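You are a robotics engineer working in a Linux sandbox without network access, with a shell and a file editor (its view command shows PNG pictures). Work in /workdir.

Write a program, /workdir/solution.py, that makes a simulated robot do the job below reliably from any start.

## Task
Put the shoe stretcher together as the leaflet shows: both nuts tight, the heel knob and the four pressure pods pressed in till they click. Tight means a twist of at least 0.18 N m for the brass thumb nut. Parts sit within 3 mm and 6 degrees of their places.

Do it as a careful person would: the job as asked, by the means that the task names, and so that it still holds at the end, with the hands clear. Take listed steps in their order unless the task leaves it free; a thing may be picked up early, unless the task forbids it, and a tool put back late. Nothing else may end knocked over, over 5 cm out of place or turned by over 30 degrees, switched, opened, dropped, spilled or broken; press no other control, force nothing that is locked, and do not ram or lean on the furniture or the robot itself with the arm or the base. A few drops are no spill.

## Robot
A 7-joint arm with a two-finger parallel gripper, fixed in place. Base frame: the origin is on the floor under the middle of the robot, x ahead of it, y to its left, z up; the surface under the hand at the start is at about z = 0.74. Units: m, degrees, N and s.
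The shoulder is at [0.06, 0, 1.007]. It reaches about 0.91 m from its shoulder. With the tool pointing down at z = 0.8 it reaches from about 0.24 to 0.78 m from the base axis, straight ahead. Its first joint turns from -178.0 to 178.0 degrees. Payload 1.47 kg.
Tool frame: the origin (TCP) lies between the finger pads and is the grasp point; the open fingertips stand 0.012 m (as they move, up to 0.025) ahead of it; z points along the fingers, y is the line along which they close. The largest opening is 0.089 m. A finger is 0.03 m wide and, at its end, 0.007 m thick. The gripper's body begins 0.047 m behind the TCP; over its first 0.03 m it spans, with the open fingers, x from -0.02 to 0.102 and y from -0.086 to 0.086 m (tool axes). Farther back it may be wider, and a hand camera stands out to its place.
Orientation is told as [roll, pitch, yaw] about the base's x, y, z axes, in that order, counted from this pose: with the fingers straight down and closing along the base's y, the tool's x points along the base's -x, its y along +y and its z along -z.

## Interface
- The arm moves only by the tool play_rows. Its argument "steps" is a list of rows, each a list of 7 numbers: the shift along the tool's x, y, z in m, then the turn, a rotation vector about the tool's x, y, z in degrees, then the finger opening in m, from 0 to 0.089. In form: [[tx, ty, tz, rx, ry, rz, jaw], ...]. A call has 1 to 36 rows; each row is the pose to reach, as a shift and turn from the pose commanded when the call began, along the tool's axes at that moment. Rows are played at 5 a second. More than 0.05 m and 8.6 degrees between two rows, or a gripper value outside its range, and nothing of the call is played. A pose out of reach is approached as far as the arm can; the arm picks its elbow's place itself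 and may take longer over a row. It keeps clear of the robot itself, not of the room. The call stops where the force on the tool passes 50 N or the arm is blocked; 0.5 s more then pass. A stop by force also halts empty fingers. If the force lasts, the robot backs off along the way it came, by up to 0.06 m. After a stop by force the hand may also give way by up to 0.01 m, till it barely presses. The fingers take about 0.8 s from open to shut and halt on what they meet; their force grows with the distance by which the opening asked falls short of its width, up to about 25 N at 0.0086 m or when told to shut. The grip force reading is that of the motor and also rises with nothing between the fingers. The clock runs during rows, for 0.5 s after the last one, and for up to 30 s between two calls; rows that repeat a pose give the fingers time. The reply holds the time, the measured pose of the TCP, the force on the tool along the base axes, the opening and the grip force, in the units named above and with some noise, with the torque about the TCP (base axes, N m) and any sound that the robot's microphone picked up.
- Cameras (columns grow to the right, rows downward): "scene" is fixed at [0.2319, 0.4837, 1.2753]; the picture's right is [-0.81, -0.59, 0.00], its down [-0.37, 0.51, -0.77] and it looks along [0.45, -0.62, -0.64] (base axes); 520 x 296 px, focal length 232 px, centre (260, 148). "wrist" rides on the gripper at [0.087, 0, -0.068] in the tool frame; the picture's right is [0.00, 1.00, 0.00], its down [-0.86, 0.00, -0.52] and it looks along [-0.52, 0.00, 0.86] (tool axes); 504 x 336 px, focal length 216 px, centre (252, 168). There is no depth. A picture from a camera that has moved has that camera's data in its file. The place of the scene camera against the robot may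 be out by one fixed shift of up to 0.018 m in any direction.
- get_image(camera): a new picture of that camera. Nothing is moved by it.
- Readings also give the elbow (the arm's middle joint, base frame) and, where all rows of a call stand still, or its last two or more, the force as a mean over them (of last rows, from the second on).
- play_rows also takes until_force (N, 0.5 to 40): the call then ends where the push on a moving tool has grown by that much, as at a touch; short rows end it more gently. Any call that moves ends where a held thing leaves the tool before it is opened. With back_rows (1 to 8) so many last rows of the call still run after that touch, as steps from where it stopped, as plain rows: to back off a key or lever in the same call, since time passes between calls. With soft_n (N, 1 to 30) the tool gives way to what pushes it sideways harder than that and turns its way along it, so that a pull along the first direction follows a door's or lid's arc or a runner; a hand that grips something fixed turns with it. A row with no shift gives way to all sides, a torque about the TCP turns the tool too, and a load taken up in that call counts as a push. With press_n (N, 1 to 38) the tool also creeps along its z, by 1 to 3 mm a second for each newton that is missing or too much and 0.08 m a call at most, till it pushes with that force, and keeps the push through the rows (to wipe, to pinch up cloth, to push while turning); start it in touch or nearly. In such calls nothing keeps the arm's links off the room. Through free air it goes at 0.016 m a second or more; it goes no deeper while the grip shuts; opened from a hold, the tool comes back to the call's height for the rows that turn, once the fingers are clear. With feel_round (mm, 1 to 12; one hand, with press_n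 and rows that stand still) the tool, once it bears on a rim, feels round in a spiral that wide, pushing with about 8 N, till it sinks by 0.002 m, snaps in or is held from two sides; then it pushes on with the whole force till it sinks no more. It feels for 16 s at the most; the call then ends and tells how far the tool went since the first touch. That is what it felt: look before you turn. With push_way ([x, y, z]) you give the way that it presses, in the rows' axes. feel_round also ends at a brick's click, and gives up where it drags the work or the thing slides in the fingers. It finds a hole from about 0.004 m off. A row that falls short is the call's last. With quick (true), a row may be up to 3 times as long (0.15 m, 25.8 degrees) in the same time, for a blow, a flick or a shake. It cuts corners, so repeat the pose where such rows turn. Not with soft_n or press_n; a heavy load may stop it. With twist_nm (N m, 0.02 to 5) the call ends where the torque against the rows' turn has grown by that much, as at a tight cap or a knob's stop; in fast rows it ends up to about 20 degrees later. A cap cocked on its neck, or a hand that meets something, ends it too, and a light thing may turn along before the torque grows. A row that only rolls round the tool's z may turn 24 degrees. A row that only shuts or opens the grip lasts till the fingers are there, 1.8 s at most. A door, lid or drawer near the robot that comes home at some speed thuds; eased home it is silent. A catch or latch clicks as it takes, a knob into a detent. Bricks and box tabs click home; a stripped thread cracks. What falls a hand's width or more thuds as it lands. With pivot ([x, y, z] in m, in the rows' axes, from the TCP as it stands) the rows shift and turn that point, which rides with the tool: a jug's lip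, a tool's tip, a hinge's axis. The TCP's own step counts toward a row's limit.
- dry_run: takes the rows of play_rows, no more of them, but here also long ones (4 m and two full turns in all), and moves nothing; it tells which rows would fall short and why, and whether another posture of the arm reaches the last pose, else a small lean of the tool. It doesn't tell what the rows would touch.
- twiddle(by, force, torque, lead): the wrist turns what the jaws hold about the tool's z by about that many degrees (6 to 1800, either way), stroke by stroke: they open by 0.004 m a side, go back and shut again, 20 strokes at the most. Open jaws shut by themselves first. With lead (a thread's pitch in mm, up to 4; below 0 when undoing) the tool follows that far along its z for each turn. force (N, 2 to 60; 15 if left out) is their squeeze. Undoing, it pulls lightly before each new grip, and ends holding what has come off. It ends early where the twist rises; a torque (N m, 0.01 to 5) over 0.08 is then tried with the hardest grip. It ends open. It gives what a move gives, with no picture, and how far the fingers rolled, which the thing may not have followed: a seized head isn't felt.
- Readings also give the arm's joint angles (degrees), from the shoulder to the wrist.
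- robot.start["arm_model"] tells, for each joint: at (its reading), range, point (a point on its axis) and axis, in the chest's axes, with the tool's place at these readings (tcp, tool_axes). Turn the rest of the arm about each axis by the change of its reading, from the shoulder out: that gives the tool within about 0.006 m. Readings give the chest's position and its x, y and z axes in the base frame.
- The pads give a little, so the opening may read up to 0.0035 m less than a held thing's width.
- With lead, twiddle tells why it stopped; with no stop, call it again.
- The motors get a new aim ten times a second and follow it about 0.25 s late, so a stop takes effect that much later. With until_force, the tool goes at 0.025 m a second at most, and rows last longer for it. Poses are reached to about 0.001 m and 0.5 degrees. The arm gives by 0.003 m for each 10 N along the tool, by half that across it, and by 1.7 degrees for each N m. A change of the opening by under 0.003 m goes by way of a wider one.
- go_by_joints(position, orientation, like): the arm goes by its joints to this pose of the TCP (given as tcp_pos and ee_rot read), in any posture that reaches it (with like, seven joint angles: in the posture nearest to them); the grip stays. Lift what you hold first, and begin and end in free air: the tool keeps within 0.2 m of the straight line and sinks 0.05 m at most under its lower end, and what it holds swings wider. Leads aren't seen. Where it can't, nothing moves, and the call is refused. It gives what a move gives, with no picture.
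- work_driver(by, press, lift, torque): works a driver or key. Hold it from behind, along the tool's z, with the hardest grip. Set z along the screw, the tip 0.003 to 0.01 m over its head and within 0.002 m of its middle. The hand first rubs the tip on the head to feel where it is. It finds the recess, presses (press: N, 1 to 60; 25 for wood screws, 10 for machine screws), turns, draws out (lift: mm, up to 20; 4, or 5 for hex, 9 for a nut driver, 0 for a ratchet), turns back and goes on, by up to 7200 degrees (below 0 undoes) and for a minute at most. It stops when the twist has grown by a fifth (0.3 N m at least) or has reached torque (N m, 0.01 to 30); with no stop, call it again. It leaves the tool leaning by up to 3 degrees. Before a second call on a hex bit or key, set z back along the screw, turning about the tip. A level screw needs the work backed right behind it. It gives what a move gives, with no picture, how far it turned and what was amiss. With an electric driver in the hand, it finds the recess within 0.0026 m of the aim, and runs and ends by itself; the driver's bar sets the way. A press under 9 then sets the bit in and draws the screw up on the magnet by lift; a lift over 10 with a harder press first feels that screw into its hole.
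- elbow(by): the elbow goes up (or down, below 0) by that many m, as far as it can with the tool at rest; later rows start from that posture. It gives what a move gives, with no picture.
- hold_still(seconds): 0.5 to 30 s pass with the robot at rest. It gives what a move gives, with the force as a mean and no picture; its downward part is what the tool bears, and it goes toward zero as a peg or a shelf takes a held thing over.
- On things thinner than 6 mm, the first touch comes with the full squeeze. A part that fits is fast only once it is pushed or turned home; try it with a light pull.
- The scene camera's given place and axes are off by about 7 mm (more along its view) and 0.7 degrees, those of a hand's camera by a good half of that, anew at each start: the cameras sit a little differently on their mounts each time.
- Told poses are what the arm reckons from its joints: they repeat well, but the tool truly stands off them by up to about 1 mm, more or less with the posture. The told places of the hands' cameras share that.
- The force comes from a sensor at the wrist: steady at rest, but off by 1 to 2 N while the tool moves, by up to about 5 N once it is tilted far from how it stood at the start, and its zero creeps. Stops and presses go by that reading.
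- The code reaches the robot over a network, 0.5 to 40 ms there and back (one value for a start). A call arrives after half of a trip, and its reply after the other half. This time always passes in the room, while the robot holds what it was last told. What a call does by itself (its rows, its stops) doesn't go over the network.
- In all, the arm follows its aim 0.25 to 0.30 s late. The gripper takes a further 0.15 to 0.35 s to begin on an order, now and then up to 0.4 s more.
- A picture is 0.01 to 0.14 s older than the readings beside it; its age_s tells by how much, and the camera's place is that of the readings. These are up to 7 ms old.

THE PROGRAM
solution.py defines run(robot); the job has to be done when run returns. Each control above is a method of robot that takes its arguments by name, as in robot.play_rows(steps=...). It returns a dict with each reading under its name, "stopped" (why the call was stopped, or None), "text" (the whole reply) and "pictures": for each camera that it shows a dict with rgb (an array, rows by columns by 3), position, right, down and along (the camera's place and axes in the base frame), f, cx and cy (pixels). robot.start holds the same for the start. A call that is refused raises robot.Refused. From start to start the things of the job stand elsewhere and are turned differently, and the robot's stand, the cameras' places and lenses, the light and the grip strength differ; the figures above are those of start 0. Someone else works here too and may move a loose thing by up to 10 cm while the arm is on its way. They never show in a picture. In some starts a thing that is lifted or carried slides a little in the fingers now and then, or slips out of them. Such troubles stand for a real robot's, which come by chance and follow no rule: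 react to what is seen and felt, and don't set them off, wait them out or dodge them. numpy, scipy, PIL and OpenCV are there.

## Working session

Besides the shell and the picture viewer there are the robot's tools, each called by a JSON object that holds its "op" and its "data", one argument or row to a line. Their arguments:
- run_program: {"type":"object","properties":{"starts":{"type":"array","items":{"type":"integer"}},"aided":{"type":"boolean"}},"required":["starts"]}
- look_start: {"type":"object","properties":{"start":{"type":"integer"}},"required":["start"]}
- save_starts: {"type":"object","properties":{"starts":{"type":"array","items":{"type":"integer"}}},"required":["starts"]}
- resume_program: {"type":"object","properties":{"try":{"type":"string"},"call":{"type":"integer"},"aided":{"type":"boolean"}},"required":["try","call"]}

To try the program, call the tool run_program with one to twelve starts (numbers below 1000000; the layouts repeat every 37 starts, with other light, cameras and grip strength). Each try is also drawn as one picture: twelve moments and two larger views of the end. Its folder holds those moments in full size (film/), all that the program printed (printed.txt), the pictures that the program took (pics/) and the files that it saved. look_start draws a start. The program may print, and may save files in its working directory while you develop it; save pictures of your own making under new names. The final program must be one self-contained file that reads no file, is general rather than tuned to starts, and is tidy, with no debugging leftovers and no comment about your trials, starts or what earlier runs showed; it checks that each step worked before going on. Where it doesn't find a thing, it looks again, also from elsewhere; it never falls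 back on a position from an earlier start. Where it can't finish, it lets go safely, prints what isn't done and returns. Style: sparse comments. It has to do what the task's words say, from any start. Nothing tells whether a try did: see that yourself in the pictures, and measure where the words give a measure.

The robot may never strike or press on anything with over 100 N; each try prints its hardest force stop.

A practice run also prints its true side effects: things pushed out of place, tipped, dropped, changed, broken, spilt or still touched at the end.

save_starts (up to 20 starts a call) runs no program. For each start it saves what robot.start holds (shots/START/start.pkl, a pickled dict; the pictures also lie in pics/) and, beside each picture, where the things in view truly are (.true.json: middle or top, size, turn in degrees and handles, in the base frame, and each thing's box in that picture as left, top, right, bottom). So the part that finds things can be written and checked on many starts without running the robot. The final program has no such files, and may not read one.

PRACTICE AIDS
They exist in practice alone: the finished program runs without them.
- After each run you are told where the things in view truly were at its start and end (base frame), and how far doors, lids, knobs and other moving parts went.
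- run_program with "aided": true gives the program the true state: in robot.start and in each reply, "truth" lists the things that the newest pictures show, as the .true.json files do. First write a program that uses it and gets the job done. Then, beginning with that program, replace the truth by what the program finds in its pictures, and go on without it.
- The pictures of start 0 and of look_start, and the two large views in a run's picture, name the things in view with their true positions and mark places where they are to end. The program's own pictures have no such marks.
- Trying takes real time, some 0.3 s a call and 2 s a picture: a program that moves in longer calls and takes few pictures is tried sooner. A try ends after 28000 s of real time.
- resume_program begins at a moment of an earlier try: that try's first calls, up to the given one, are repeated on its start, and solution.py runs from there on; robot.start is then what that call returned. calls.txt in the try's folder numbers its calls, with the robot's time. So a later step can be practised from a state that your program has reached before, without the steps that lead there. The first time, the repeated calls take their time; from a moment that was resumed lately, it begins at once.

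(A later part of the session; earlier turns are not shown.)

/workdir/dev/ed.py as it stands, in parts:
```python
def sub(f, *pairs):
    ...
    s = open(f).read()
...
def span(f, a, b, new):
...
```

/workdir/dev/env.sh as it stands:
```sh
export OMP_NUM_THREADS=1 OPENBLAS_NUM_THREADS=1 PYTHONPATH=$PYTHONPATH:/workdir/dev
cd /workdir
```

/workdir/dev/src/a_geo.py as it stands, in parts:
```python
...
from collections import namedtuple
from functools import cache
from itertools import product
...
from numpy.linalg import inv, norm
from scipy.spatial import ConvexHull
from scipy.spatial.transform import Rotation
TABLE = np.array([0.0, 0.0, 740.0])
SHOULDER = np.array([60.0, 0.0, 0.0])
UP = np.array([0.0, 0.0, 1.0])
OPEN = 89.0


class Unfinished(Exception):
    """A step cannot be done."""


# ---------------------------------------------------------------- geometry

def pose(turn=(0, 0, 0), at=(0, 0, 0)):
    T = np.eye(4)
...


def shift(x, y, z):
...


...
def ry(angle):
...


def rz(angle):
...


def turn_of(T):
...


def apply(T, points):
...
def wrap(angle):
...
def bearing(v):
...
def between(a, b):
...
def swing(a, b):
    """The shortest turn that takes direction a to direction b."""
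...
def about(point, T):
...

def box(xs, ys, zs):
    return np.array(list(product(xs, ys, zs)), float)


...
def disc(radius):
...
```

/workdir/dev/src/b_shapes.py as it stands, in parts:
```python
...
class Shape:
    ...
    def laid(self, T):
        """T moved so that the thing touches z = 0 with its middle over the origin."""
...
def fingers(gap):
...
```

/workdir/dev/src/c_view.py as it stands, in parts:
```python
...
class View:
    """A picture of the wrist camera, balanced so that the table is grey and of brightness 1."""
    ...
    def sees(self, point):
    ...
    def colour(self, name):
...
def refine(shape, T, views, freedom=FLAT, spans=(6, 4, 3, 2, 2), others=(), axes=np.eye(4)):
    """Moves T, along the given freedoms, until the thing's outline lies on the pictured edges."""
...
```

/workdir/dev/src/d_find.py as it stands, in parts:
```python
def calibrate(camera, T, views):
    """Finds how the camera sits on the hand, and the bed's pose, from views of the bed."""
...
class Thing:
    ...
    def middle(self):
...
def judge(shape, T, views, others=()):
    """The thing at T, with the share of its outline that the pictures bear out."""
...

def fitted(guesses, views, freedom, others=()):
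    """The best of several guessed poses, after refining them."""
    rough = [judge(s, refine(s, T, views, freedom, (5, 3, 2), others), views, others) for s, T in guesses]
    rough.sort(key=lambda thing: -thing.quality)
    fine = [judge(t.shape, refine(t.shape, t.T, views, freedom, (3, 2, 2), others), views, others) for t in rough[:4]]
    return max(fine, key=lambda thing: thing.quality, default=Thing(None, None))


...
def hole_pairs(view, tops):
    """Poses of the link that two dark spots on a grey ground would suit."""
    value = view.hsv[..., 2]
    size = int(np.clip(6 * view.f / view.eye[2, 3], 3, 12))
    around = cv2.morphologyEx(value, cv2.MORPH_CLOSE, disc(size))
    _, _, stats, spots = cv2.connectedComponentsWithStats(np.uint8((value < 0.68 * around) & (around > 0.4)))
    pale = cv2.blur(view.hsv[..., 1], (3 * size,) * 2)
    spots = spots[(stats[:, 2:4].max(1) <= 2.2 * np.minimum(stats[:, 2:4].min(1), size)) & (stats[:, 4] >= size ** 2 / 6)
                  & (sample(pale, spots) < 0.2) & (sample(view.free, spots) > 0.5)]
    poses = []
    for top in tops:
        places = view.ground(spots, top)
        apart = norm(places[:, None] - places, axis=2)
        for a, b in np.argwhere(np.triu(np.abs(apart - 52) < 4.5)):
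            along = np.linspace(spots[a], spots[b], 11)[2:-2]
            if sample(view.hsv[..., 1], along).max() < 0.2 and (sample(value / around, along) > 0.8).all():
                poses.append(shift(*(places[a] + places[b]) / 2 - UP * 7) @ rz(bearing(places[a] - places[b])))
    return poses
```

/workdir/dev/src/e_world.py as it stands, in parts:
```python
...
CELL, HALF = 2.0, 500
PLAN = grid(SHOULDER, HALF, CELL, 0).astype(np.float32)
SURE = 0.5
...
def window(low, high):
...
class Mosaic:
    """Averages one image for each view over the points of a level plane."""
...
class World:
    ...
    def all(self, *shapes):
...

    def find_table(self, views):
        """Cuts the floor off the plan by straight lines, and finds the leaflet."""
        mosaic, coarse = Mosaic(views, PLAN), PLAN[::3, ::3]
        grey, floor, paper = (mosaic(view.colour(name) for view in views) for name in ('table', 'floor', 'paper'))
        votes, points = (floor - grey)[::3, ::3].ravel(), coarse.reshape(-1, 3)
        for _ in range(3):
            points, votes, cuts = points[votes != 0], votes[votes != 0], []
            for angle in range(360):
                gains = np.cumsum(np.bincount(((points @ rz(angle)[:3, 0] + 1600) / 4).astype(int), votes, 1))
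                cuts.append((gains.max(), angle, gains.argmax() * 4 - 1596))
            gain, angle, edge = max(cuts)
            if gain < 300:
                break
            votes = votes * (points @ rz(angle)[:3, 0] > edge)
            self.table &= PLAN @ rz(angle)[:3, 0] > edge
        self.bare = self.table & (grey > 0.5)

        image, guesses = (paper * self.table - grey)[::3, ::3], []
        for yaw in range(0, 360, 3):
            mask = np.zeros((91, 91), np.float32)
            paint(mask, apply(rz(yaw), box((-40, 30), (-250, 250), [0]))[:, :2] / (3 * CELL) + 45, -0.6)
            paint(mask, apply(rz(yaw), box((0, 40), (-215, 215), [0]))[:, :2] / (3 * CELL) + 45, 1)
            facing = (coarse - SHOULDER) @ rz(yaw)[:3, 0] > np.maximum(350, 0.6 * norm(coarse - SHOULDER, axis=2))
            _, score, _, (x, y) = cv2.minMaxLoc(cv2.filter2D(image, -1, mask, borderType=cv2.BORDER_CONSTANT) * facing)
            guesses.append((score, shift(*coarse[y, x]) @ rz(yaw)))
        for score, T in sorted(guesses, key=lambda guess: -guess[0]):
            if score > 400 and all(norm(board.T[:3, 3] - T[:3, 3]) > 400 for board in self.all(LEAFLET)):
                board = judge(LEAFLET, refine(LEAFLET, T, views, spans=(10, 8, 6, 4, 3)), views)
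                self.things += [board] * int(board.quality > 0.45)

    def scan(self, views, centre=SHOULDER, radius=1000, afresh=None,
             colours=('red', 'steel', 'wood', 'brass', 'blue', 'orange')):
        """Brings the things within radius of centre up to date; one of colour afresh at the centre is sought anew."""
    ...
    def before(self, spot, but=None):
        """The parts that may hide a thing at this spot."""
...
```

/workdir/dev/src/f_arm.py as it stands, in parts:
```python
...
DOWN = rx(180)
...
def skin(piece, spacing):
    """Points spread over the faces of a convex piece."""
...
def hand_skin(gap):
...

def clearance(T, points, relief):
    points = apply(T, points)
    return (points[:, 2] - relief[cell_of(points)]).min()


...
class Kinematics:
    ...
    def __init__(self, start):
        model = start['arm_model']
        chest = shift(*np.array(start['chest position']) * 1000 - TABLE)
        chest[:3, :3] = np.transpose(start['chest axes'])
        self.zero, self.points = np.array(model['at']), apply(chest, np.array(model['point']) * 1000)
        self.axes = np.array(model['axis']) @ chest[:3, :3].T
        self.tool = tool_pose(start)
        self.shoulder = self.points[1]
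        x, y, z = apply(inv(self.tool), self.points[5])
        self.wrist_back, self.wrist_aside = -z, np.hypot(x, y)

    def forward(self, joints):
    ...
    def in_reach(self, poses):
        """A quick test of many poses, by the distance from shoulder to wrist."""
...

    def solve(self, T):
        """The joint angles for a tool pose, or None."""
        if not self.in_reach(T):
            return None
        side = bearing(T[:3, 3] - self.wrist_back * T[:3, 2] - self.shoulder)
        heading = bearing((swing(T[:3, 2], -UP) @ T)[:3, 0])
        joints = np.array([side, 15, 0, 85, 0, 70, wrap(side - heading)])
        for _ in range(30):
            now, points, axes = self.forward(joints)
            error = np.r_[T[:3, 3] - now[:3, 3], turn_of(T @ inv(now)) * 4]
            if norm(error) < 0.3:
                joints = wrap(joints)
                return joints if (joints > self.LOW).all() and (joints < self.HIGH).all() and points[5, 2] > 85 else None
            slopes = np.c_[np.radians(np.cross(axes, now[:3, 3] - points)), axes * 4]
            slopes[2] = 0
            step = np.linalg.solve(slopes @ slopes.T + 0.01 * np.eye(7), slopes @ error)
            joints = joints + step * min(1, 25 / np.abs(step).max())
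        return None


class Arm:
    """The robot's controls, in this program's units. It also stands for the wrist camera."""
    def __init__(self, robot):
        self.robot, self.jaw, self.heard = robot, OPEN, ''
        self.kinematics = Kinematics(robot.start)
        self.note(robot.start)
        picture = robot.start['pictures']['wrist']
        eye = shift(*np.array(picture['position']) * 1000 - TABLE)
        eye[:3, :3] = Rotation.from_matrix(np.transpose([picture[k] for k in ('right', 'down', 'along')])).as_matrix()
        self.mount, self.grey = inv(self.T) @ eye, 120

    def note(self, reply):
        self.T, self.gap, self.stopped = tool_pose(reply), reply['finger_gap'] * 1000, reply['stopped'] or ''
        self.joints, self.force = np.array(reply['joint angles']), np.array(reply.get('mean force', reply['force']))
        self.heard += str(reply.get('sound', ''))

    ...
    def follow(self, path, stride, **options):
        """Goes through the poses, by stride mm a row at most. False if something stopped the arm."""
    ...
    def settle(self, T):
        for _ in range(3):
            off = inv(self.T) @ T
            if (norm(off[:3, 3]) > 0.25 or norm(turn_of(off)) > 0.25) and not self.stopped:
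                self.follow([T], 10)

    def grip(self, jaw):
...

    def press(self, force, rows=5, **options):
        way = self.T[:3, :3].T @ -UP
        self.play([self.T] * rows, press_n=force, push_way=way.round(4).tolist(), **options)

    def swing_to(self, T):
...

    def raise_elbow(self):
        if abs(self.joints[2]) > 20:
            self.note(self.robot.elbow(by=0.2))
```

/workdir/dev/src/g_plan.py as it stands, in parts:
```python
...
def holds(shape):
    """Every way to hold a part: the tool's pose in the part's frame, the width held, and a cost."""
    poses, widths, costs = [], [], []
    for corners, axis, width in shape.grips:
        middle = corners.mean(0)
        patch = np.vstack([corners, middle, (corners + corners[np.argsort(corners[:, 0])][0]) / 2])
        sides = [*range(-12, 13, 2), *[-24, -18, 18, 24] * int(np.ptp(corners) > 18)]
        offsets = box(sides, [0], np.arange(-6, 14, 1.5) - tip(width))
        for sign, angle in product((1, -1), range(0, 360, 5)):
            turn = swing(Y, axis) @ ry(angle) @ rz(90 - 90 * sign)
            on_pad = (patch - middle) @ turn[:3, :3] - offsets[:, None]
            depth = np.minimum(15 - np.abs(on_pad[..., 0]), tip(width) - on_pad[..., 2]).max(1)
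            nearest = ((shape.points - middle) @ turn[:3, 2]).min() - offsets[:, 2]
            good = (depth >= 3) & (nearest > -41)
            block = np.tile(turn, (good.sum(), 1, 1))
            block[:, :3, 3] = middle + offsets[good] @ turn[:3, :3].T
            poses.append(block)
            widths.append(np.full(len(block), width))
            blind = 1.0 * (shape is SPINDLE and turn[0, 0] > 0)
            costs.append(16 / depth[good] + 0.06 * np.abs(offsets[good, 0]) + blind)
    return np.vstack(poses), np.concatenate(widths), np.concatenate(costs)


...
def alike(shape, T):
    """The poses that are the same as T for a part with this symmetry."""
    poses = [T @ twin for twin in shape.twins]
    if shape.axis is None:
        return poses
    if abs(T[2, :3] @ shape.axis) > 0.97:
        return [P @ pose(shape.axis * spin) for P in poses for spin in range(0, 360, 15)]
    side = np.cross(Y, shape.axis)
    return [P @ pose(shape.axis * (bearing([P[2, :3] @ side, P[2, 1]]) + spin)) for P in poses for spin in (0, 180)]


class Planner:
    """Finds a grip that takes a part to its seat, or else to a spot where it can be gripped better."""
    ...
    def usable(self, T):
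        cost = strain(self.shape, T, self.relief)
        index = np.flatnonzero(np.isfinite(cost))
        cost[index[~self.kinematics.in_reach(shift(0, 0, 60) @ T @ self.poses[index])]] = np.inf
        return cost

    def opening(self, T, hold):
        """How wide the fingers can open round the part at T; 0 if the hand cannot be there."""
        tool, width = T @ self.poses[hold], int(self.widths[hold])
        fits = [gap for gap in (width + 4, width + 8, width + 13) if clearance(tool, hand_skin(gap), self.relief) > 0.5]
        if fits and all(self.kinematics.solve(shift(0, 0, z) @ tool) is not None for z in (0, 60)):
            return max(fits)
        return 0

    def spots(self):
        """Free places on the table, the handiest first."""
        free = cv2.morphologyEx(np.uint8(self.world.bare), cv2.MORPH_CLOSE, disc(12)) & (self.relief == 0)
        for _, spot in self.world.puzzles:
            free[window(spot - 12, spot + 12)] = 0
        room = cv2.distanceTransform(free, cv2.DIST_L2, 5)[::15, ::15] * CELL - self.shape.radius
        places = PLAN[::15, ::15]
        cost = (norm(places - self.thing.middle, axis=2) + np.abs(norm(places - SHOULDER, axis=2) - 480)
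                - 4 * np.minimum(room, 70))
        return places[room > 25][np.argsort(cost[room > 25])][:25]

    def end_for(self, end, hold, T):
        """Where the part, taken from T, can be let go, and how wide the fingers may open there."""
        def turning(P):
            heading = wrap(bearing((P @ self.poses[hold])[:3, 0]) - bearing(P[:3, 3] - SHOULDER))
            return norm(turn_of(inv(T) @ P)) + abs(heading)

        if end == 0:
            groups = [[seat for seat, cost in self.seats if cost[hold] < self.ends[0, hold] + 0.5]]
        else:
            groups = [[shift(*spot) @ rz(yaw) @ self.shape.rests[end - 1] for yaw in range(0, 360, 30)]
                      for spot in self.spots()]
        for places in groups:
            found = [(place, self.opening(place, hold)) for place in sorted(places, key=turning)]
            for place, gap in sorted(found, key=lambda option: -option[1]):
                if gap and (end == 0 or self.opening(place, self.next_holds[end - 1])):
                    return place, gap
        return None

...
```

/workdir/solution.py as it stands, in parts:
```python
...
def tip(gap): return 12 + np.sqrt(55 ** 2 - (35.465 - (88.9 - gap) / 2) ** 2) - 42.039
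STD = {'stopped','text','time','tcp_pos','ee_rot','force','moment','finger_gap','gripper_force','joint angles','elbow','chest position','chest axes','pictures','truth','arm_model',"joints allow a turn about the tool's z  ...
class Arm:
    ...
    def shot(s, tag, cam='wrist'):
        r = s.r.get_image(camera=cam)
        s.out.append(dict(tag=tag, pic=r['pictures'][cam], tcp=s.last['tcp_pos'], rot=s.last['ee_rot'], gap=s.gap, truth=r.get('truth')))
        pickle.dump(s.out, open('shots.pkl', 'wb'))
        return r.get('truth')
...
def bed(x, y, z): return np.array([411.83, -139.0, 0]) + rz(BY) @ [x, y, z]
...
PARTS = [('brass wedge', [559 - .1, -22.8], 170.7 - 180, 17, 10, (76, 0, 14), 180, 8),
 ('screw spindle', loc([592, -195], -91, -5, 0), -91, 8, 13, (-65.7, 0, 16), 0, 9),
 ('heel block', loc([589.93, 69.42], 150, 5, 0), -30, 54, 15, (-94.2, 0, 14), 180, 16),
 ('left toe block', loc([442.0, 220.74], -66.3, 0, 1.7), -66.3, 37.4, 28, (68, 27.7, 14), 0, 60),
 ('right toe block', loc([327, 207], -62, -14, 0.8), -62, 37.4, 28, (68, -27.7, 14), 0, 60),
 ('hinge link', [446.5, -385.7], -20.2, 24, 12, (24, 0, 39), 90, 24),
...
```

```bash
. /workdir/dev/env.sh; cat > dev/src/h_pilot.py <<'E'
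# ---------------------------------------------------------------- getting about and looking

def backed(T, distance):
    """T drawn back upward, in the plane between the fingers."""
    way = UP - T[:3, 1] * T[2, 1]
    return shift(*way / norm(way) * distance) @ T


class Pilot:
    """Moves the hand round what stands on the table, and keeps the picture of the table up to date."""

    def __init__(self, robot):
        self.arm, self.world = Arm(robot), World()
        self.kinematics = self.arm.kinematics
        self.bed = self.held = self.hold = self.width = None

    def route(self, goal):
        """Up, across above everything on the way, and down to the goal."""
        arm, joints = self.arm, self.kinematics.solve(goal)
        if joints is None:
            raise Setback('a place is out of reach')
        body = hand_skin(int(max(arm.gap, arm.jaw)))
        if self.held:
            body = np.vstack([body, apply(inv(self.hold), part_skin(self.held.shape))])
        loose = [t.shape.points[:, 2].max() for t in self.world.all(*PARTS) if not t.mounted and t is not self.held]
        relief = np.maximum(cv2.dilate(self.world.relief([self.held]), disc(7)), max([25, *loose]))
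        count = int(np.abs(joints - arm.joints).max() / 3) + 2
        path = [arm.T, *(self.kinematics.forward(q)[0] for q in np.linspace(arm.joints, joints, count)[1:-1]), goal]
        safe = maximum_filter1d([T[2, 3] + 14 - clearance(T, body, relief) for T in path], 5)
        safe = np.maximum(safe, np.linspace(arm.T[2, 3], goal[2, 3], count))
        safe = np.minimum(np.maximum.accumulate(safe), np.maximum.accumulate(safe[::-1])[::-1])
        path = [self.kinematics.drawn_in(shift(0, 0, z - T[2, 3]) @ T) for T, z in zip(path, safe)]
        lifts = [shift(0, 0, min(z - T[2, 3], LIFT)) @ T for T, z in [(arm.T, safe[0]), (goal, safe[-1])]]
        return [self.kinematics.drawn_in(lifts[0]), *path, self.kinematics.drawn_in(lifts[1]), goal]

    def go(self, path, stride, **options):
        self.arm.follow(path, stride, **options)
        self.check_grip()

    def check_grip(self):
        if self.held and ('left the tool' in self.arm.stopped or self.arm.gap < self.width - 4):
            raise Setback('it slipped out of the fingers')

    def travel(self, goal):
        for _ in range(3):
            self.arm.raise_elbow()
            self.go(self.route(goal), 22 if self.held else 36)
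            if apart(self.arm.T, goal) < 4:
                return
            if self.arm.stopped:
                break
        raise Setback('the arm did not get there')

    def aimed(self, spot, heading, pitch, distance):
        """The tool pose that points the camera at the spot."""
        T = rz(heading) @ ry(-pitch) @ DOWN
        eye = T @ self.arm.mount
        return shift(*spot - eye[:3, 3] - distance * eye[:3, 2]) @ T

    def roomy(self, T, relief):
        return clearance(T, hand_skin(int(OPEN)), relief) > 15 and self.kinematics.solve(T) is not None

    def views_from(self, poses):
        views, self.arm.jaw = [], OPEN
        for T in poses:
            self.travel(T)
            self.arm.await_fingers()
            views.append(self.arm.look())
        return views

    def views_of(self, spot, distance=170, count=3):
        """Pictures of a spot from places well apart, with the hand turned as little as may be."""
        relief, side = np.maximum(cv2.dilate(self.world.relief(), disc(7)), 45), bearing(spot - SHOULDER)
        now = wrap(bearing((swing(self.arm.T[:3, 2], -UP) @ self.arm.T)[:3, 0]) - side)
        options = product([now, *range(-150, 151, 30)], (0, 15, 30, 45, 60, -15), (1, 1.25, 1.5))
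        for turn, pitch, far in sorted(options, key=lambda o: abs(o[0] - now) / 5 + abs(o[1]) + 150 * o[2]):
            T = self.aimed(spot, side + turn, pitch, distance * far)
            offsets = np.array([(0, -0.38, 0), (0, 0.38, 0), (-0.4, 0, 0)][:count]) * distance * far
            poses = [shift(*apply(rz(side + turn), offset)) @ T for offset in offsets]
            if all(self.roomy(P, relief) for P in poses):
                return self.views_from(poses)
        raise Setback('there is no place to look from')

    def sweep(self, side, offset=0):
        """Pictures of all the table within reach, round the given bearing."""
        stations = [(a, 595, 36) for a in range(-60, 61, 30)] + [(a, 315, 15) for a in (54, 18, -18, -54)]
        return self.views_from(self.overlooking(side + offset + a, radius, pitch) for a, radius, pitch in stations)

    def overlooking(self, side, radius=595, pitch=36):
        return self.aimed(SHOULDER + apply(rz(side), X * radius), side, pitch, 410)

    def get_bearings(self):
        """Finds the bed, learns from it how the camera sits, and then finds the parts."""
        coarse = PLAN[::3, ::3]
        for side in (0, 50, -50, 100, -100):
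            self.arm.swing_to(self.overlooking(side, 500, 25))
            view = self.arm.look()
            green = (Mosaic([view], coarse)([view.colour('green')]) > 0.5) & (norm(coarse - SHOULDER, axis=2) < 750)
            if green.sum() > 300:
                break
        else:
            raise Unfinished('the stretcher bed is not to be seen')
        side = bearing(np.median(coarse[green], axis=0) - SHOULDER)
        survey = self.sweep(side)
        self.world.find_table(survey)
        self.world.scan(survey, colours=['green'])
        if not self.world.all(BED):
            raise Unfinished('the stretcher bed is not to be made out')
        self.bed = self.world.all(BED)[0]
        self.bed.mounted, relief = True, cv2.dilate(self.world.relief(), disc(20))
        poses = [self.aimed(apply(self.bed.T, (x, 0, 15)), side + turn, 0, distance)
                 for x, turn, distance in [(0, -135, 250), (60, -50, 205), (-70, 45, 205), (20, 135, 215)]]
        close = self.views_from(T for T in poses if self.roomy(T, relief))
        self.bed.T = calibrate(self.arm, self.bed.T, close + [view for view in survey if view.sees(self.bed.middle)])
        self.world.scan(survey)

    def track_bed(self, views):
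        """Follows the bed, which is loose, with all that is mounted on it. False if the views do not show it."""
        riders = [t for t in self.world.things if t.mounted]
        others = [(t.shape, t.T) for t in riders if t is not self.bed]
        if self.held:
            others.append((self.held.shape, self.arm.T @ inv(self.hold)))
        found = max((judge(BED, refine(BED, self.bed.T, views, FLAT, spans, others), views, others)
                     for spans in [(4, 3, 2, 2), (20, 14, 9, 6, 4, 3, 2, 2)]), key=lambda thing: thing.quality)
        if found.quality > SURE:
            self.world.move(riders, found.T @ inv(self.bed.T))
        return found.quality > SURE

    def refind_bed(self):
        views, fresh = self.views_of(self.bed.middle, 330), World()
        fresh.scan(views, self.bed.middle, 250, colours=['green'])
        for found in fresh.all(BED)[:1]:
            self.world.move([t for t in self.world.things if t.mounted], found.T @ inv(self.bed.T))
        self.track_bed(views)

    def inspect(self, spot, distance=170, afresh=None):
        views = self.views_of(spot, distance)
        if (np.abs(apply(inv(self.bed.T), spot)[:2]) < (200, 100)).all() and not self.track_bed(views):
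            self.refind_bed()
        self.world.scan(views, spot, 0.7 * distance, afresh)

    def find(self, shape, last):
        """A loose part of this shape, seen from close by; last is where one was last known to be."""
        for search in range(5):
            tried = []
            while leads := [spot for spot in self.world.leads(shape, last) if all(norm(spot - t) > 25 for t in tried)]:
                tried.append(leads[0])
                self.inspect(leads[0], 220 if shape is SPINDLE else 170, shape.colour)
                near = [t for t in self.world.loose(shape) if norm(t.middle - leads[0]) < 45]
                if near:
                    return min(near, key=lambda thing: norm(thing.middle - leads[0]))
                if search == 0 and not self.world.loose(shape):
                    break
            if search == 0:
                self.inspect(tried[0] if tried else last, 320)
            elif search < 4:
                self.world.scan(self.sweep(bearing(self.bed.middle - SHOULDER), (15, -15, 0)[search - 1]))
        raise Unfinished('it is not to be found')


E
cat > dev/src/i_job.py <<'E'
# ---------------------------------------------------------------- the job

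# seat: the part's pose on the bed; entry: how far above it the part first engages;
# slack: how far above it the fingers let go; crown: where on the part to press it down
Step = namedtuple('Step', 'shape seat entry slack crown')
STEPS = [Step(WEDGE, shift(75, 0, 15), 5.5, 0, (12, 0, 27)),
         Step(SPINDLE, shift(-60, 0, 33), 13, 0, (-18, 0, 3.7)),
         Step(HEEL, shift(-100, 0, 15), 22, 0, (0, 0, 45)),
         Step(LEFT_TOE, shift(24, 26, 15), 56.5, 12, (26, 0, 36)),
         Step(RIGHT_TOE, shift(24, -26, 15), 56.5, 12, (26, 0, 36)),
         Step(LINK, shift(24, 0, 51) @ rz(90), 20.5, 7, (0, 0, 7)),
         *(Step(NUT, shift(24, y, 58), 13.5, 5.5, None) for y in (26, -26)),
         Step(KNOB, shift(-100, 0, 52), PEG, 2, (0, 0, 22.8)),
         *(Step(BLUE, shift(68, y, 43), PEG, 2, (0, 0, 21)) for y in (26, -26)),
         *(Step(ORANGE, shift(106, y, 43), PEG, 2, (0, 0, 21)) for y in (20, -20))]
PLUGS = (KNOB, BLUE, ORANGE)
SLIDE = np.eye(6)[[0, 2, 4]]


class Fitter(Pilot):
    def pick(self, thing, plan):
        arm, tool = self.arm, plan.start @ plan.hold
        arm.jaw = plan.gap
        self.travel(backed(tool, LIFT))
        arm.await_fingers()
        others = self.world.before(thing.middle, thing)
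        again = fitted([(thing.shape, plan.start)], [arm.look()], FLAT, others)
        if again.quality < 0.35 or norm(again.middle - thing.middle) > 3.5:
            raise Setback('it is no longer where it was')
        self.go([tool], 4, until_force=4)
        if arm.stopped:
            raise Setback('the fingers met something')
        arm.settle(tool)
        arm.grip(0)
        if abs(arm.gap - plan.width) > 4:
            arm.grip(plan.gap)
            raise Setback('the fingers did not close on it')
        gripped = fitted([(thing.shape, plan.start)], [arm.look()], FLAT, others)
        self.held, self.width = thing, arm.gap
        self.hold = inv(gripped.T if gripped.quality > 0.4 else plan.start) @ arm.T
        self.go([shift(0, 0, 15) @ arm.T], 5)

    def measure_hold(self, view):
        """Notes whether the part has slid in the fingers. False if it cannot be made out."""
        shape, tool = self.held.shape, self.arm.T
        T, pads = tool @ inv(self.hold), apply(tool, UP * (tip(self.width) - 6))
        guesses = [(shape, shift(0, 0, -sag) @ about(pads, pose(tool[:3, 1] * tilt)) @ T)
                   for sag in (0, 4) for tilt in np.array([0, -1, 1]) * min(12, 400 / shape.radius)]
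        same, slid = judge(shape, T, [view]), fitted(guesses, [view], SLIDE, axes=tool)
        if slid.quality > same.quality + 0.05:
            self.hold = inv(slid.T) @ tool
        return max(same.quality, slid.quality) > 0.35

    def release(self, gap):
        self.held.T = self.arm.T @ inv(self.hold)
        self.held = None
        self.arm.grip(gap)
        self.go([backed(self.arm.T, LIFT)], 12)

    def insert(self, step, plan):
        arm, seat = self.arm, inv(self.bed.T) @ shift(0, 0, -step.slack) @ plan.end

        def tool(height):
            return shift(0, 0, height) @ self.bed.T @ seat @ self.hold

        def short():
            return arm.T[2, 3] - tool(step.slack)[2, 3] > 1.8

        for _ in range(3):
            self.travel(tool(step.entry + 10))
            view = arm.look()
            if not self.measure_hold(view) or not self.track_bed([view]):
                raise Setback('it or the bed cannot be made out')
            self.go([tool(step.entry + 10), tool(step.entry + 3)], 4)
            arm.settle(tool(step.entry + 3))
            self.go([tool(step.slack - 0.5)], 1.5, until_force=3)
            if short():
                arm.press(8, feel_round=4)
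                self.check_grip()
            if not short():
                return self.release(plan.end_gap)
            self.go([shift(0, 0, tool(step.entry + 10)[2, 3] - arm.T[2, 3]) @ arm.T], 4)
        raise Setback('it does not go in')

    def lay_down(self, place, gap):
        """Sets the held part on the table."""
        self.travel(shift(0, 0, 20) @ place @ self.hold)
        self.measure_hold(self.arm.look())
        tool = place @ self.hold
        room = apply(tool, hand_skin(int(gap)))[:, 2].min()
        self.go([shift(0, 0, 12) @ tool, shift(0, 0, max(-0.5, 0.5 - room)) @ tool], 2, until_force=2.5)
        self.release(gap)

    def upright_at(self, point, gap):
        """A pose with the fingertips at the point, pointing down, with room for the hand."""
        relief, now = self.world.relief(), bearing(self.arm.T[:3, 0])
        poses = [shift(*point + UP * tip(gap)) @ rz(now + turn) @ DOWN for turn in sorted(range(-180, 180, 15), key=abs)]
        solved = [(T, self.kinematics.solve(T)) for T in poses]
        usable = [T for T, joints in solved if joints is not None and abs(joints[6] - self.arm.joints[6]) < 185]
        if not usable:
            raise Setback('the bed is out of reach')
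        return max(usable, key=lambda T: min(clearance(T, hand_skin(gap), cv2.dilate(relief, disc(1))), -3) // 3)

    def push_down(self, thing, step, force):
        """Presses on the part with the shut fingertips; True if it clicked."""
        arm = self.arm
        crown = apply(self.bed.T @ step.seat, step.crown)
        proud = thing.middle[2] - apply(self.bed.T @ step.seat, step.shape.middle)[2]
        tool, arm.jaw = self.upright_at(crown + UP * max(proud, 0), 0), 0
        self.travel(shift(0, 0, 15) @ tool)
        arm.await_fingers()
        arm.heard = ''
        self.go([shift(0, 0, 3) @ tool], 4, until_force=4)
        self.go([shift(0, 0, -max(proud, 0) - 1) @ tool], 1.5, until_force=3)
        arm.press(force, rows=12)
        self.go([shift(0, 0, 25) @ arm.T], 10)
        return 'click' in arm.heard

    def tighten(self, thing, step):
        """Runs the nut down its stud; True once it takes the twist."""
        arm, stud = self.arm, (self.bed.T @ step.seat)[:3, 3]
        tool, arm.jaw = self.upright_at(stud + UP * np.clip(thing.middle[2] - stud[2] - 3, 2.5, 9), 26), 38
        self.travel(shift(0, 0, 20) @ tool)
        arm.await_fingers()
        self.go([tool], 3, until_force=4)
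        arm.settle(tool)
        for _ in range(6):
            arm.twiddle()
            if arm.stopped:
                break
        tight = 'torque asked' in arm.stopped
        arm.grip(38)
        self.go([shift(0, 0, 30) @ arm.T], 10)
        return tight

    def misfit(self, thing, step):
        """Looks at a part that was put on; how far it is beside its seat, and how far above."""
        views = self.views_of(apply(self.bed.T @ step.seat, step.shape.middle), 200 if step.shape is SPINDLE else 160, 2)
        if not self.track_bed(views):
            self.refind_bed()
        seat = self.bed.T @ step.seat
        others = [(t.shape, t.T) for t in self.world.all(*PARTS) if t.mounted and t is not thing]
        found = fitted([(step.shape, shift(0, 0, z) @ seat) for z in {0, step.slack}], views, LEVEL, others)
        if found.quality < 0.4:
            raise Setback('it is not in its place')
        thing.T = found.T
        off = found.middle - apply(seat, step.shape.middle)
        return norm(off[:2]), off[2]

    def fasten(self, thing, step):
        beside, above = self.misfit(thing, step)
        for _ in range(3):
            if beside > 2.5 or above > step.entry - 1.5:
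                break
            if step.shape is NUT:
                fast = self.tighten(thing, step)
            elif step.shape in PLUGS:
                self.push_down(thing, step, 30)
                fast = True
            elif above > 1.5:
                self.push_down(thing, step, 12)
                fast = True
            else:
                return
            beside, above = self.misfit(thing, step)
            if fast and beside < 2.5 and above < 1.5:
                return
        raise Setback('it does not sit right')

    def recover(self):
        """Frees the hand after a setback; gives the place where a part left it, if one did."""
        arm, thing = self.arm, self.held
        if thing:
            thing.T = arm.T @ inv(self.hold)
            arm.grip(0)
            self.width = arm.gap
            if arm.gap > 3:
                with suppress(Setback):
                    self.put_aside()
            if self.held:
                self.release(arm.gap + 10)
            self.world.things.remove(thing)
            return thing.middle * [1, 1, 0]
        self.go([self.kinematics.drawn_in(backed(arm.T, 25))], 10)
        return None

    def put_aside(self):
        thing, gap = self.held, int(self.arm.gap) + 10
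        relief = cv2.dilate(self.world.relief([thing]), disc(3))
        for spot in self.world.free_spots(thing):
            turn = rz(bearing(spot - SHOULDER) - bearing(thing.middle - SHOULDER))
            place = shift(*spot) @ thing.shape.laid(turn @ thing.T)
            tool = shift(0, 0, 20) @ place @ self.hold
            if clearance(tool, hand_skin(gap), relief) > 10 and self.kinematics.solve(tool) is not None:
                return self.lay_down(place, gap)

    def mount(self, step):
        last, shunned, reason = self.bed.middle, [], 'it could not be turned the right way up'
        for _ in range(14):
            try:
                thing = self.find(step.shape, last)
                seat = shift(0, 0, step.slack) @ self.bed.T @ step.seat
                plan = Planner(self.world, self.kinematics, thing, seat).plan(shunned)
                last = thing.middle
                if not plan:
                    raise Setback('there is no way to grip it')
                shunned.append(plan.start @ plan.hold)
                self.pick(thing, plan)
                if plan.seats:
                    self.insert(step, plan)
                    last = thing.middle
                    self.fasten(thing, step)
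                    thing.T, thing.mounted = self.bed.T @ step.seat, True
                    return
                self.lay_down(plan.end, plan.end_gap)
                last = thing.middle
            except Setback as setback:
                reason, spot = setback, self.recover()
                if spot is not None:
                    last = spot
                    with suppress(Setback):
                        self.inspect(spot, 260)
        raise Unfinished(reason)


def run(robot):
    fitter, done = Fitter(robot), 0
    try:
        fitter.get_bearings()
        for step in STEPS:
            fitter.mount(step)
            done += 1
    except (Unfinished, Setback, robot.Refused) as reason:
        print(f'Not fitted: {", ".join(step.shape.name for step in STEPS[done:])}. For the first of these: {reason}.')
    with suppress(Setback, robot.Refused):
        fitter.recover()
        fitter.go([fitter.kinematics.drawn_in(shift(0, 0, 80) @ fitter.arm.T)], 25)
E
python - <<'E'
from ed import *
sub('a_geo.py','from functools import cache','from contextlib import suppress\nfrom functools import cache',
 'from scipy.spatial import ConvexHull','from scipy.ndimage import maximum_filter1d\nfrom scipy.spatial import ConvexHull',
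 'OPEN = 89.0\n','OPEN = 89.0\nLIFT = 45\n',
 '''    """A step cannot be done."""
''','''    """A step cannot be done."""


class Setback(Exception):
    """An attempt has failed; another may work."""
''',
 'def box(xs','''def apart(A, B):
    """The distance between two poses, a degree counting as a mm."""
    step = inv(A) @ B
    return max(norm(step[:3, 3]), norm(turn_of(step)))


def box(xs''')
sub('d_find.py','def fitted(guesses, views, freedom, others=()):','def fitted(guesses, views, freedom, others=(), axes=np.eye(4)):',
 '(5, 3, 2), others)','(5, 3, 2), others, axes)','(3, 2, 2), others)','(3, 2, 2), others, axes)',
 '''        apart = norm(places[:, None] - places, axis=2)
        for a, b in np.argwhere(np.triu(np.abs(apart - 52) < 4.5)):''','''        spacing = norm(places[:, None] - places, axis=2)
        for a, b in np.argwhere(np.triu(np.abs(spacing - 52) < 4.5)):''')
sub('e_world.py','''    def find_table(self''','''    @staticmethod
    def move(things, change):
        for thing in things:
            thing.T = change @ thing.T

    def leads(self, shape, last):
        """Places where such a part may be, the likeliest first."""
        groups = [[t.middle for t in self.loose(shape)], [spot for colour, spot in self.puzzles if colour == shape.colour],
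                  [t.middle for t in self.all(*PARTS) if t.shape.colour == shape.colour and not t.mounted],
                  [t.middle for t in self.all(LINK_REST) if shape is LINK]]
        return [spot for group in groups for spot in sorted(group, key=lambda spot: norm(spot - last))
                if norm(spot - SHOULDER) < 900]

    def free_spots(self, thing):
        """Places on the table with room for the thing, the handiest first."""
        free = cv2.morphologyEx(np.uint8(self.bare), cv2.MORPH_CLOSE, disc(12)) & (self.relief([thing]) == 0)
        for _, spot in self.puzzles:
            free[window(spot - 12, spot + 12)] = 0
        room = cv2.distanceTransform(free, cv2.DIST_L2, 5)[::15, ::15] * CELL - thing.shape.radius
        places = PLAN[::15, ::15]
        cost = (norm(places - thing.middle, axis=2) + np.abs(norm(places - SHOULDER, axis=2) - 480)
                - 4 * np.minimum(room, 70))
        return places[room > 25][np.argsort(cost[room > 25])][:25]

    def find_table(self''')
span('g_plan.py','    def spots(self):','    def end_for','')
sub('g_plan.py','self.spots()','self.world.free_spots(self.thing)','shift(0, 0, 60) @ T @','shift(0, 0, LIFT) @ T @','for z in (0, 60)','for z in (0, LIFT)',
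 'for corners, axis, width in shape.grips:','for rank, (corners, axis, width) in enumerate(shape.grips):','+ blind)','+ blind + 0.8 * (rank > 0))',
 'for spin in (0, 180)]','for spin in (0, -12, 12, 180, 168, 192)]')
sub('f_arm.py','''def clearance(''','''@cache
def part_skin(shape):
    return np.vstack([skin(piece, 4) for piece in shape.pieces])


def clearance(''','''    def solve(self, T):''','''    def drawn_in(self, T):
        """T moved toward the shoulder until it is in reach."""
        out = (T[:3, 3] - SHOULDER) * [1, 1, 0]
        moved = (shift(*-out / norm(out) * distance) @ T for distance in range(0, 300, 5))
        return next((P for P in moved if self.in_reach(P)), T)

    def solve(self, T):''',
'''            off = inv(self.T) @ T
            if (norm(off[:3, 3]) > 0.25 or norm(turn_of(off)) > 0.25) and not self.stopped:''','''            if apart(self.T, T) > 0.25 and not self.stopped:''',
'''    def press(self''','''    def await_fingers(self):
        if abs(self.gap - self.jaw) > 1.5:
            self.grip(self.jaw)

    def twiddle(self):
        self.note(self.robot.twiddle(by=1800, lead=1.0, torque=0.25))

    def press(self''')
E
cat > dev/wrap.py <<'E'


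# ======== development wrapper
import pickle as _pk, time as _tm, traceback as _tb
np.set_printoptions(precision=1, suppress=True, linewidth=200)
_L = open('log.txt', 'w'); _S = open('shots.pk', 'wb'); _D = dict(n=0, t=0, depth=0, truth=None, F=None)
_STD = {'stopped','text','time','tcp_pos','ee_rot','force','moment','finger_gap','gripper_force','joint angles','elbow','chest position','chest axes','pictures','truth','arm_model',"joints allow a turn about the tool's z of",'mean force','stops so far'}
def _log(*a): print(f"{_D['t']:6.1f} c{_D.get('c',0)} #{_D['n']}", ' ' * _D['depth'], *a, file=_L, flush=True)
def _pz(T, sh): return f"{apply(T, sh.middle)} yaw {bearing(T[:3,0]):.1f} tilt {between(T[:3,2],UP) if sh is not SPINDLE else 90-between(T[:3,0],UP):.1f}"
def _tr(sh, at):
    c = [t for t in _D['truth'] or [] if 'centre' in t and all(w in t['name'] for w in sh.name.split()) and 'rest' not in t['name'] and 'rack' not in t['name']]
    if not c: return ''
    t = min(c, key=lambda t: norm(np.array(t['centre']) * 1000 - TABLE - at))
    return f"TRUE d{np.array(t['centre']) * 1000 - TABLE - at} yaw {t['yaw']} tilt {t['tilt']}"
_note = Arm.note
def note(self, r):
    _note(self, r); _D['t'] = r['time']; _D['c'] = _D.get('c', -1) + 1
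    x = {k: v for k, v in r.items() if k not in _STD and not k.startswith('stopped in')}
    if r.get('stops so far') != _D.get('ss'): _D['ss'] = x['STOPS'] = r.get('stops so far')
    if r['stopped'] or x: _log('  ~', self.T[:3, 3], f'g{self.gap:.1f}', (r['stopped'] or '').split(';')[0].replace('the force on the tool changed by as much as was asked', 'touch'), x or '')
Arm.note = note
def look(self):
    r = self.robot.get_image(camera='wrist'); _D['truth'] = r.get('truth'); F = _D['F']; _D['c'] += 1
    _pk.dump(dict(pic=r['pictures']['wrist'], T=self.T, gap=self.gap, mount=self.mount, truth=r.get('truth'), c=_D['c'], held=F.held and (F.held.shape.name, F.hold),
                  things=[(t.shape.name, t.T, t.mounted) for t in F.world.things]), _S); _S.flush(); _D['n'] += 1
    return View(r['pictures']['wrist'], self.T, self.gap, self)
Arm.look = look
def _wrap(cls, name, before=None, after=None):
    f = getattr(cls, name)
    def g(self, *a, **k):
        b = before(self, *a, **k) if before else None
        if isinstance(b, str): _log(name, b)
        t = _tm.process_time(); _D['depth'] += 1
        try: r = f(self, *a, **k)
        except Exception as e:
            if not hasattr(e, 'told'): e.told = 1; _log('!!', name, type(e).__name__, e)
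            raise
        finally: _D['depth'] -= 1
        if after: _log(name, '->', after(self, r, b, *a, **k), f'[{_tm.process_time() - t:.1f}s]' * (_tm.process_time() - t > 4))
        return r
    setattr(cls, name, g)
def _sl(T): u = T[2, :3]; return round(np.degrees(np.arctan2(u[0], -u[2]))), round(np.degrees(np.arcsin(u[1])))
def _w(W): return '; '.join(f'{t.shape.name} {t.middle.round()} t{between(t.T[:3,2],UP):.0f} q{t.quality:.2f}' for t in W.things if not t.mounted) + f' PUZ {[(c, p[:2].round().tolist()) for c, p in W.puzzles]}'
def _state(F):
    _pk.dump(dict(mount=F.arm.mount, grey=F.arm.grey, things=[(t.shape.name, t.T, t.mounted) for t in F.world.things], puzzles=F.world.puzzles, table=np.packbits(F.world.table), bare=np.packbits(F.world.bare), K=F.kinematics.__dict__), open(f"state{_D['c']}.pk", 'wb'))
def _d6(A, B): return f"{B[:3,3]-A[:3,3]} {turn_of(B @ inv(A))}"
_wrap(Pilot, 'get_bearings', None, lambda s, r, b: _w(s.world))
_wrap(Fitter, 'mount', lambda s, st: (_state(s), f'======== {st.shape.name}')[1])
_wrap(Pilot, 'inspect', None, lambda s, r, b, spot, d=170, a=None: f'{spot.round()} {d} ' + '; '.join(f'{t.shape.name} {t.middle.round()} t{between(t.T[:3,2],UP):.0f} q{t.quality:.2f}' for t in s.world.all(*PARTS) if not t.mounted and norm(t.middle - spot) < .7 * d and (a is None or t.shape.colour == a)) + f' {[(c, p[:2].round().tolist()) for c, p in s.world.puzzles if norm(p - spot) < .7 * d] or ""}')
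_wrap(Pilot, 'find', None, lambda s, r, b, *a: f'{_pz(r.T, r.shape)} q{r.quality:.2f} {_tr(r.shape, r.middle)}')
_wrap(Planner, 'plan', None, lambda s, p, b, *a: p and f'w{p.width:.0f} {_sl(p.start @ p.hold)}>{_sl(p.end @ p.hold)} at {apply(inv(p.hold), s.shape.middle)} g{p.gap},{p.end_gap} {"SEAT" if p.seats else "regrasp " + _pz(p.end, s.shape)}')
_wrap(Fitter, 'pick', None, lambda s, r, b, t, p: f'gap {s.width:.1f} off {_d6(inv(p.hold) @ shift(*t.shape.middle), inv(s.hold) @ shift(*t.shape.middle))}')
_wrap(Fitter, 'measure_hold', lambda s, v: s.hold.copy(), lambda s, r, b, v: f'{r} q{judge(s.held.shape, s.arm.T @ inv(b), [v]).quality:.2f} ' + (f'SLID q{judge(s.held.shape, s.arm.T @ inv(s.hold), [v]).quality:.2f} {_d6(inv(b) @ shift(*s.held.shape.middle), inv(s.hold) @ shift(*s.held.shape.middle))} ' if apart(b, s.hold) > 1e-3 else '') + _tr(s.held.shape, apply(s.arm.T @ inv(s.hold), s.held.shape.middle)))
_wrap(Pilot, 'track_bed', lambda s, v: s.bed.T.copy(), lambda s, r, b, v: f'{r} {(inv(b) @ s.bed.T)[:2, 3]} {turn_of(inv(b) @ s.bed.T)[2]:.2f}')
_wrap(Fitter, 'release', lambda s, g: 'at ' + _pz(inv(s.bed.T) @ s.arm.T @ inv(s.hold) @ shift(*-s.held.shape.middle), s.held.shape) + f' F{s.arm.force}')
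_wrap(Fitter, 'misfit', None, lambda s, r, b, t, st: f'{np.array(r)} {_tr(t.shape, t.middle)}')
_wrap(Arm, 'press', None, lambda s, r, b, *a, **k: f'{a} {k} {s.T[:3, 3]} tip {s.T[2, 3] - tip(s.gap):.1f} F{s.force}')
_wrap(Arm, 'raise_elbow', lambda s: f'{s.joints}' if abs(s.joints[2]) > 20 else None)
for _n in ('refind_bed', 'sweep', 'recover', 'put_aside', 'tighten'): _wrap(Fitter, _n, lambda s, *a: '')
_init = Pilot.__init__
def init(self, robot): _D['F'] = self; _init(self, robot)
Pilot.__init__ = init
_run = run
def run(robot):
    try: _run(robot)
    except Exception: _log(_tb.format_exc()); print(_tb.format_exc()[-600:])
    _log('END cpu', round(_tm.process_time())); print('time', _D['t'], 'pics', _D['n'], 'setbacks', open('log.txt').read().count('!!'))
E
cat > dev/build.sh <<'E'
cd /workdir; if [ "$1" = final ]; then cat dev/src/*.py > solution.py; else cat dev/src/*.py dev/wrap.py $@ > solution.py; fi; python -m py_compile solution.py; python -m pyflakes solution.py 2>/dev/null | head
E
sh dev/build.sh; cd /tmp; python -c "exec(open('/workdir/solution.py').read())"
```

```text
(no output)
```

{"op": "run_program", "data": {
  "starts": [0,2],
  "aided": true
}}

```text
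start 0: the program ran to its end; ended at 405 s after 299 calls; force stops 0; side effects: none; picture: runs/013_start0/film.png
truly, at the start (base frame, m): stretcher bed middle [0.412, -0.139, 0.776], turned -92.0 degrees; brass wedge middle [0.559, -0.022, 0.753], turned 170.0 degrees; screw spindle middle [0.592, -0.195, 0.76], turned -91.0 degrees; heel block middle [0.592, 0.069, 0.762], turned 150.0 degrees; hinge link middle [0.447, -0.385, 0.754], turned -110.0 degrees; left toe block middle [0.45, 0.209, 0.758], turned -66.0 degrees; right toe block middle [0.327, 0.207, 0.758], turned -62.0 degrees; brass thumb nut middle [0.52, -0.369, 0.745], turned -83.0 degrees; blue pressure pod middle [0.268, -0.199, 0.75], turned -117.0 degrees; brass thumb nut middle [0.654, -0.43, 0.745], turned 104.0 degrees; blue pressure pod middle [0.507, -0.317, 0.75], turned 169.0 degrees; orange pressure pod middle [0.376, -0.34, 0.75], turned 180.0 degrees; heel knob middle [0.543, -0.53, 0.751], turned -37.0 degrees; spindle rest middle [0.591, -0.192, 0.752], turned -91.0 degrees; link rest middle [0.447, -0.385, 0.745], turned -110.0 degrees; leaflet middle [0.829, -0.165, 0.873], turned -84.0 degrees
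truly, at the end (base frame, m): stretcher bed middle [0.412, -0.139, 0.776], turned -92.0 degrees; brass wedge middle [0.41, -0.214, 0.768], turned -92.0 degrees; screw spindle middle [0.592, -0.195, 0.76], turned -91.0 degrees; heel block middle [0.592, 0.069, 0.762], turned 150.0 degrees; hinge link middle [0.447, -0.385, 0.754], turned -110.0 degrees; left toe block middle [0.45, 0.209, 0.758], turned -66.0 degrees; right toe block middle [0.327, 0.207, 0.758], turned -62.0 degrees; brass thumb nut middle [0.52, -0.369, 0.745], turned -83.0 degrees; blue pressure pod middle [0.268, -0.199, 0.75], turned -117.0 degrees; orange pressure pod middle [0.476, -0.551, 0.75], turned -98.0 degrees; brass thumb nut middle [0.654, -0.43, 0.745], turned 104.0 degrees; blue pressure pod middle [0.507, -0.317, 0.75], turned 169.0 degrees; heel knob middle [0.543, -0.53, 0.751], turned -37.0 degrees; spindle rest middle [0.591, -0.192, 0.752], turned -91.0 degrees; leaflet middle [0.829, -0.165, 0.873], turned -84.0 degrees
Not fitted: spindle, heel block, left toe block, right toe block, link, thumb nut, thumb nut, heel knob, blue pod, blue pod, orange pod, orange pod. For the first of these: there is no place to look from.
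time 405.0 pics 128 setbacks 15

start 2: the program ran to its end; ended at 1098 s after 517 calls; force stops 0; side effects: none; picture: runs/013_start2/film.png
truly, at the start (base frame, m): stretcher bed middle [0.466, 0.001, 0.776], turned -89.0 degrees; brass wedge middle [0.576, 0.138, 0.753], turned -177.0 degrees; screw spindle middle [0.633, -0.079, 0.76], turned -97.0 degrees; heel block middle [0.709, 0.388, 0.762], turned -163.0 degrees; hinge link middle [0.607, -0.275, 0.754], turned -75.0 degrees; left toe block middle [0.582, 0.336, 0.758], turned -97.0 degrees; right toe block middle [0.479, 0.328, 0.758], turned -65.0 degrees; blue pressure pod middle [0.293, -0.038, 0.75], turned 53.0 degrees; brass thumb nut middle [0.599, -0.352, 0.745], turned 21.0 degrees; orange pressure pod middle [0.321, 0.012, 0.75], turned -3.0 degrees; heel knob middle [0.351, 0.103, 0.751], turned 171.0 degrees
truly, at the end (base frame, m): stretcher bed middle [0.466, 0.001, 0.776], turned -89.0 degrees; brass wedge middle [0.467, -0.074, 0.768], turned -88.0 degrees; screw spindle middle [0.465, 0.06, 0.773], turned -89.0 degrees; heel block middle [0.464, 0.103, 0.777], turned -89.0 degrees; hinge link middle [0.466, -0.023, 0.794], turned -90.0 degrees; left toe block middle [0.497, -0.081, 0.773], turned -88.0 degrees; right toe block middle [0.439, -0.082, 0.773], turned -89.0 degrees; brass thumb nut middle [0.44, -0.024, 0.803], turned 107.0 degrees; blue pressure pod middle [0.493, -0.067, 0.794], turned 11.0 degrees; orange pressure pod middle [0.448, -0.105, 0.794], turned 119.0 degrees; brass thumb nut middle [0.492, -0.022, 0.803], turned 7.0 degrees; blue pressure pod middle [0.441, -0.067, 0.794], turned -68.0 degrees; orange pressure pod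 middle [0.488, -0.105, 0.794], turned 37.0 degrees; heel knob middle [0.464, 0.101, 0.804], turned -154.0 degrees; spindle rest middle [0.633, -0.076, 0.752], turned -97.0 degrees; link rest middle [0.607, -0.275, 0.745], turned -75.0 degrees
time 1098.3 pics 148 setbacks 1
```

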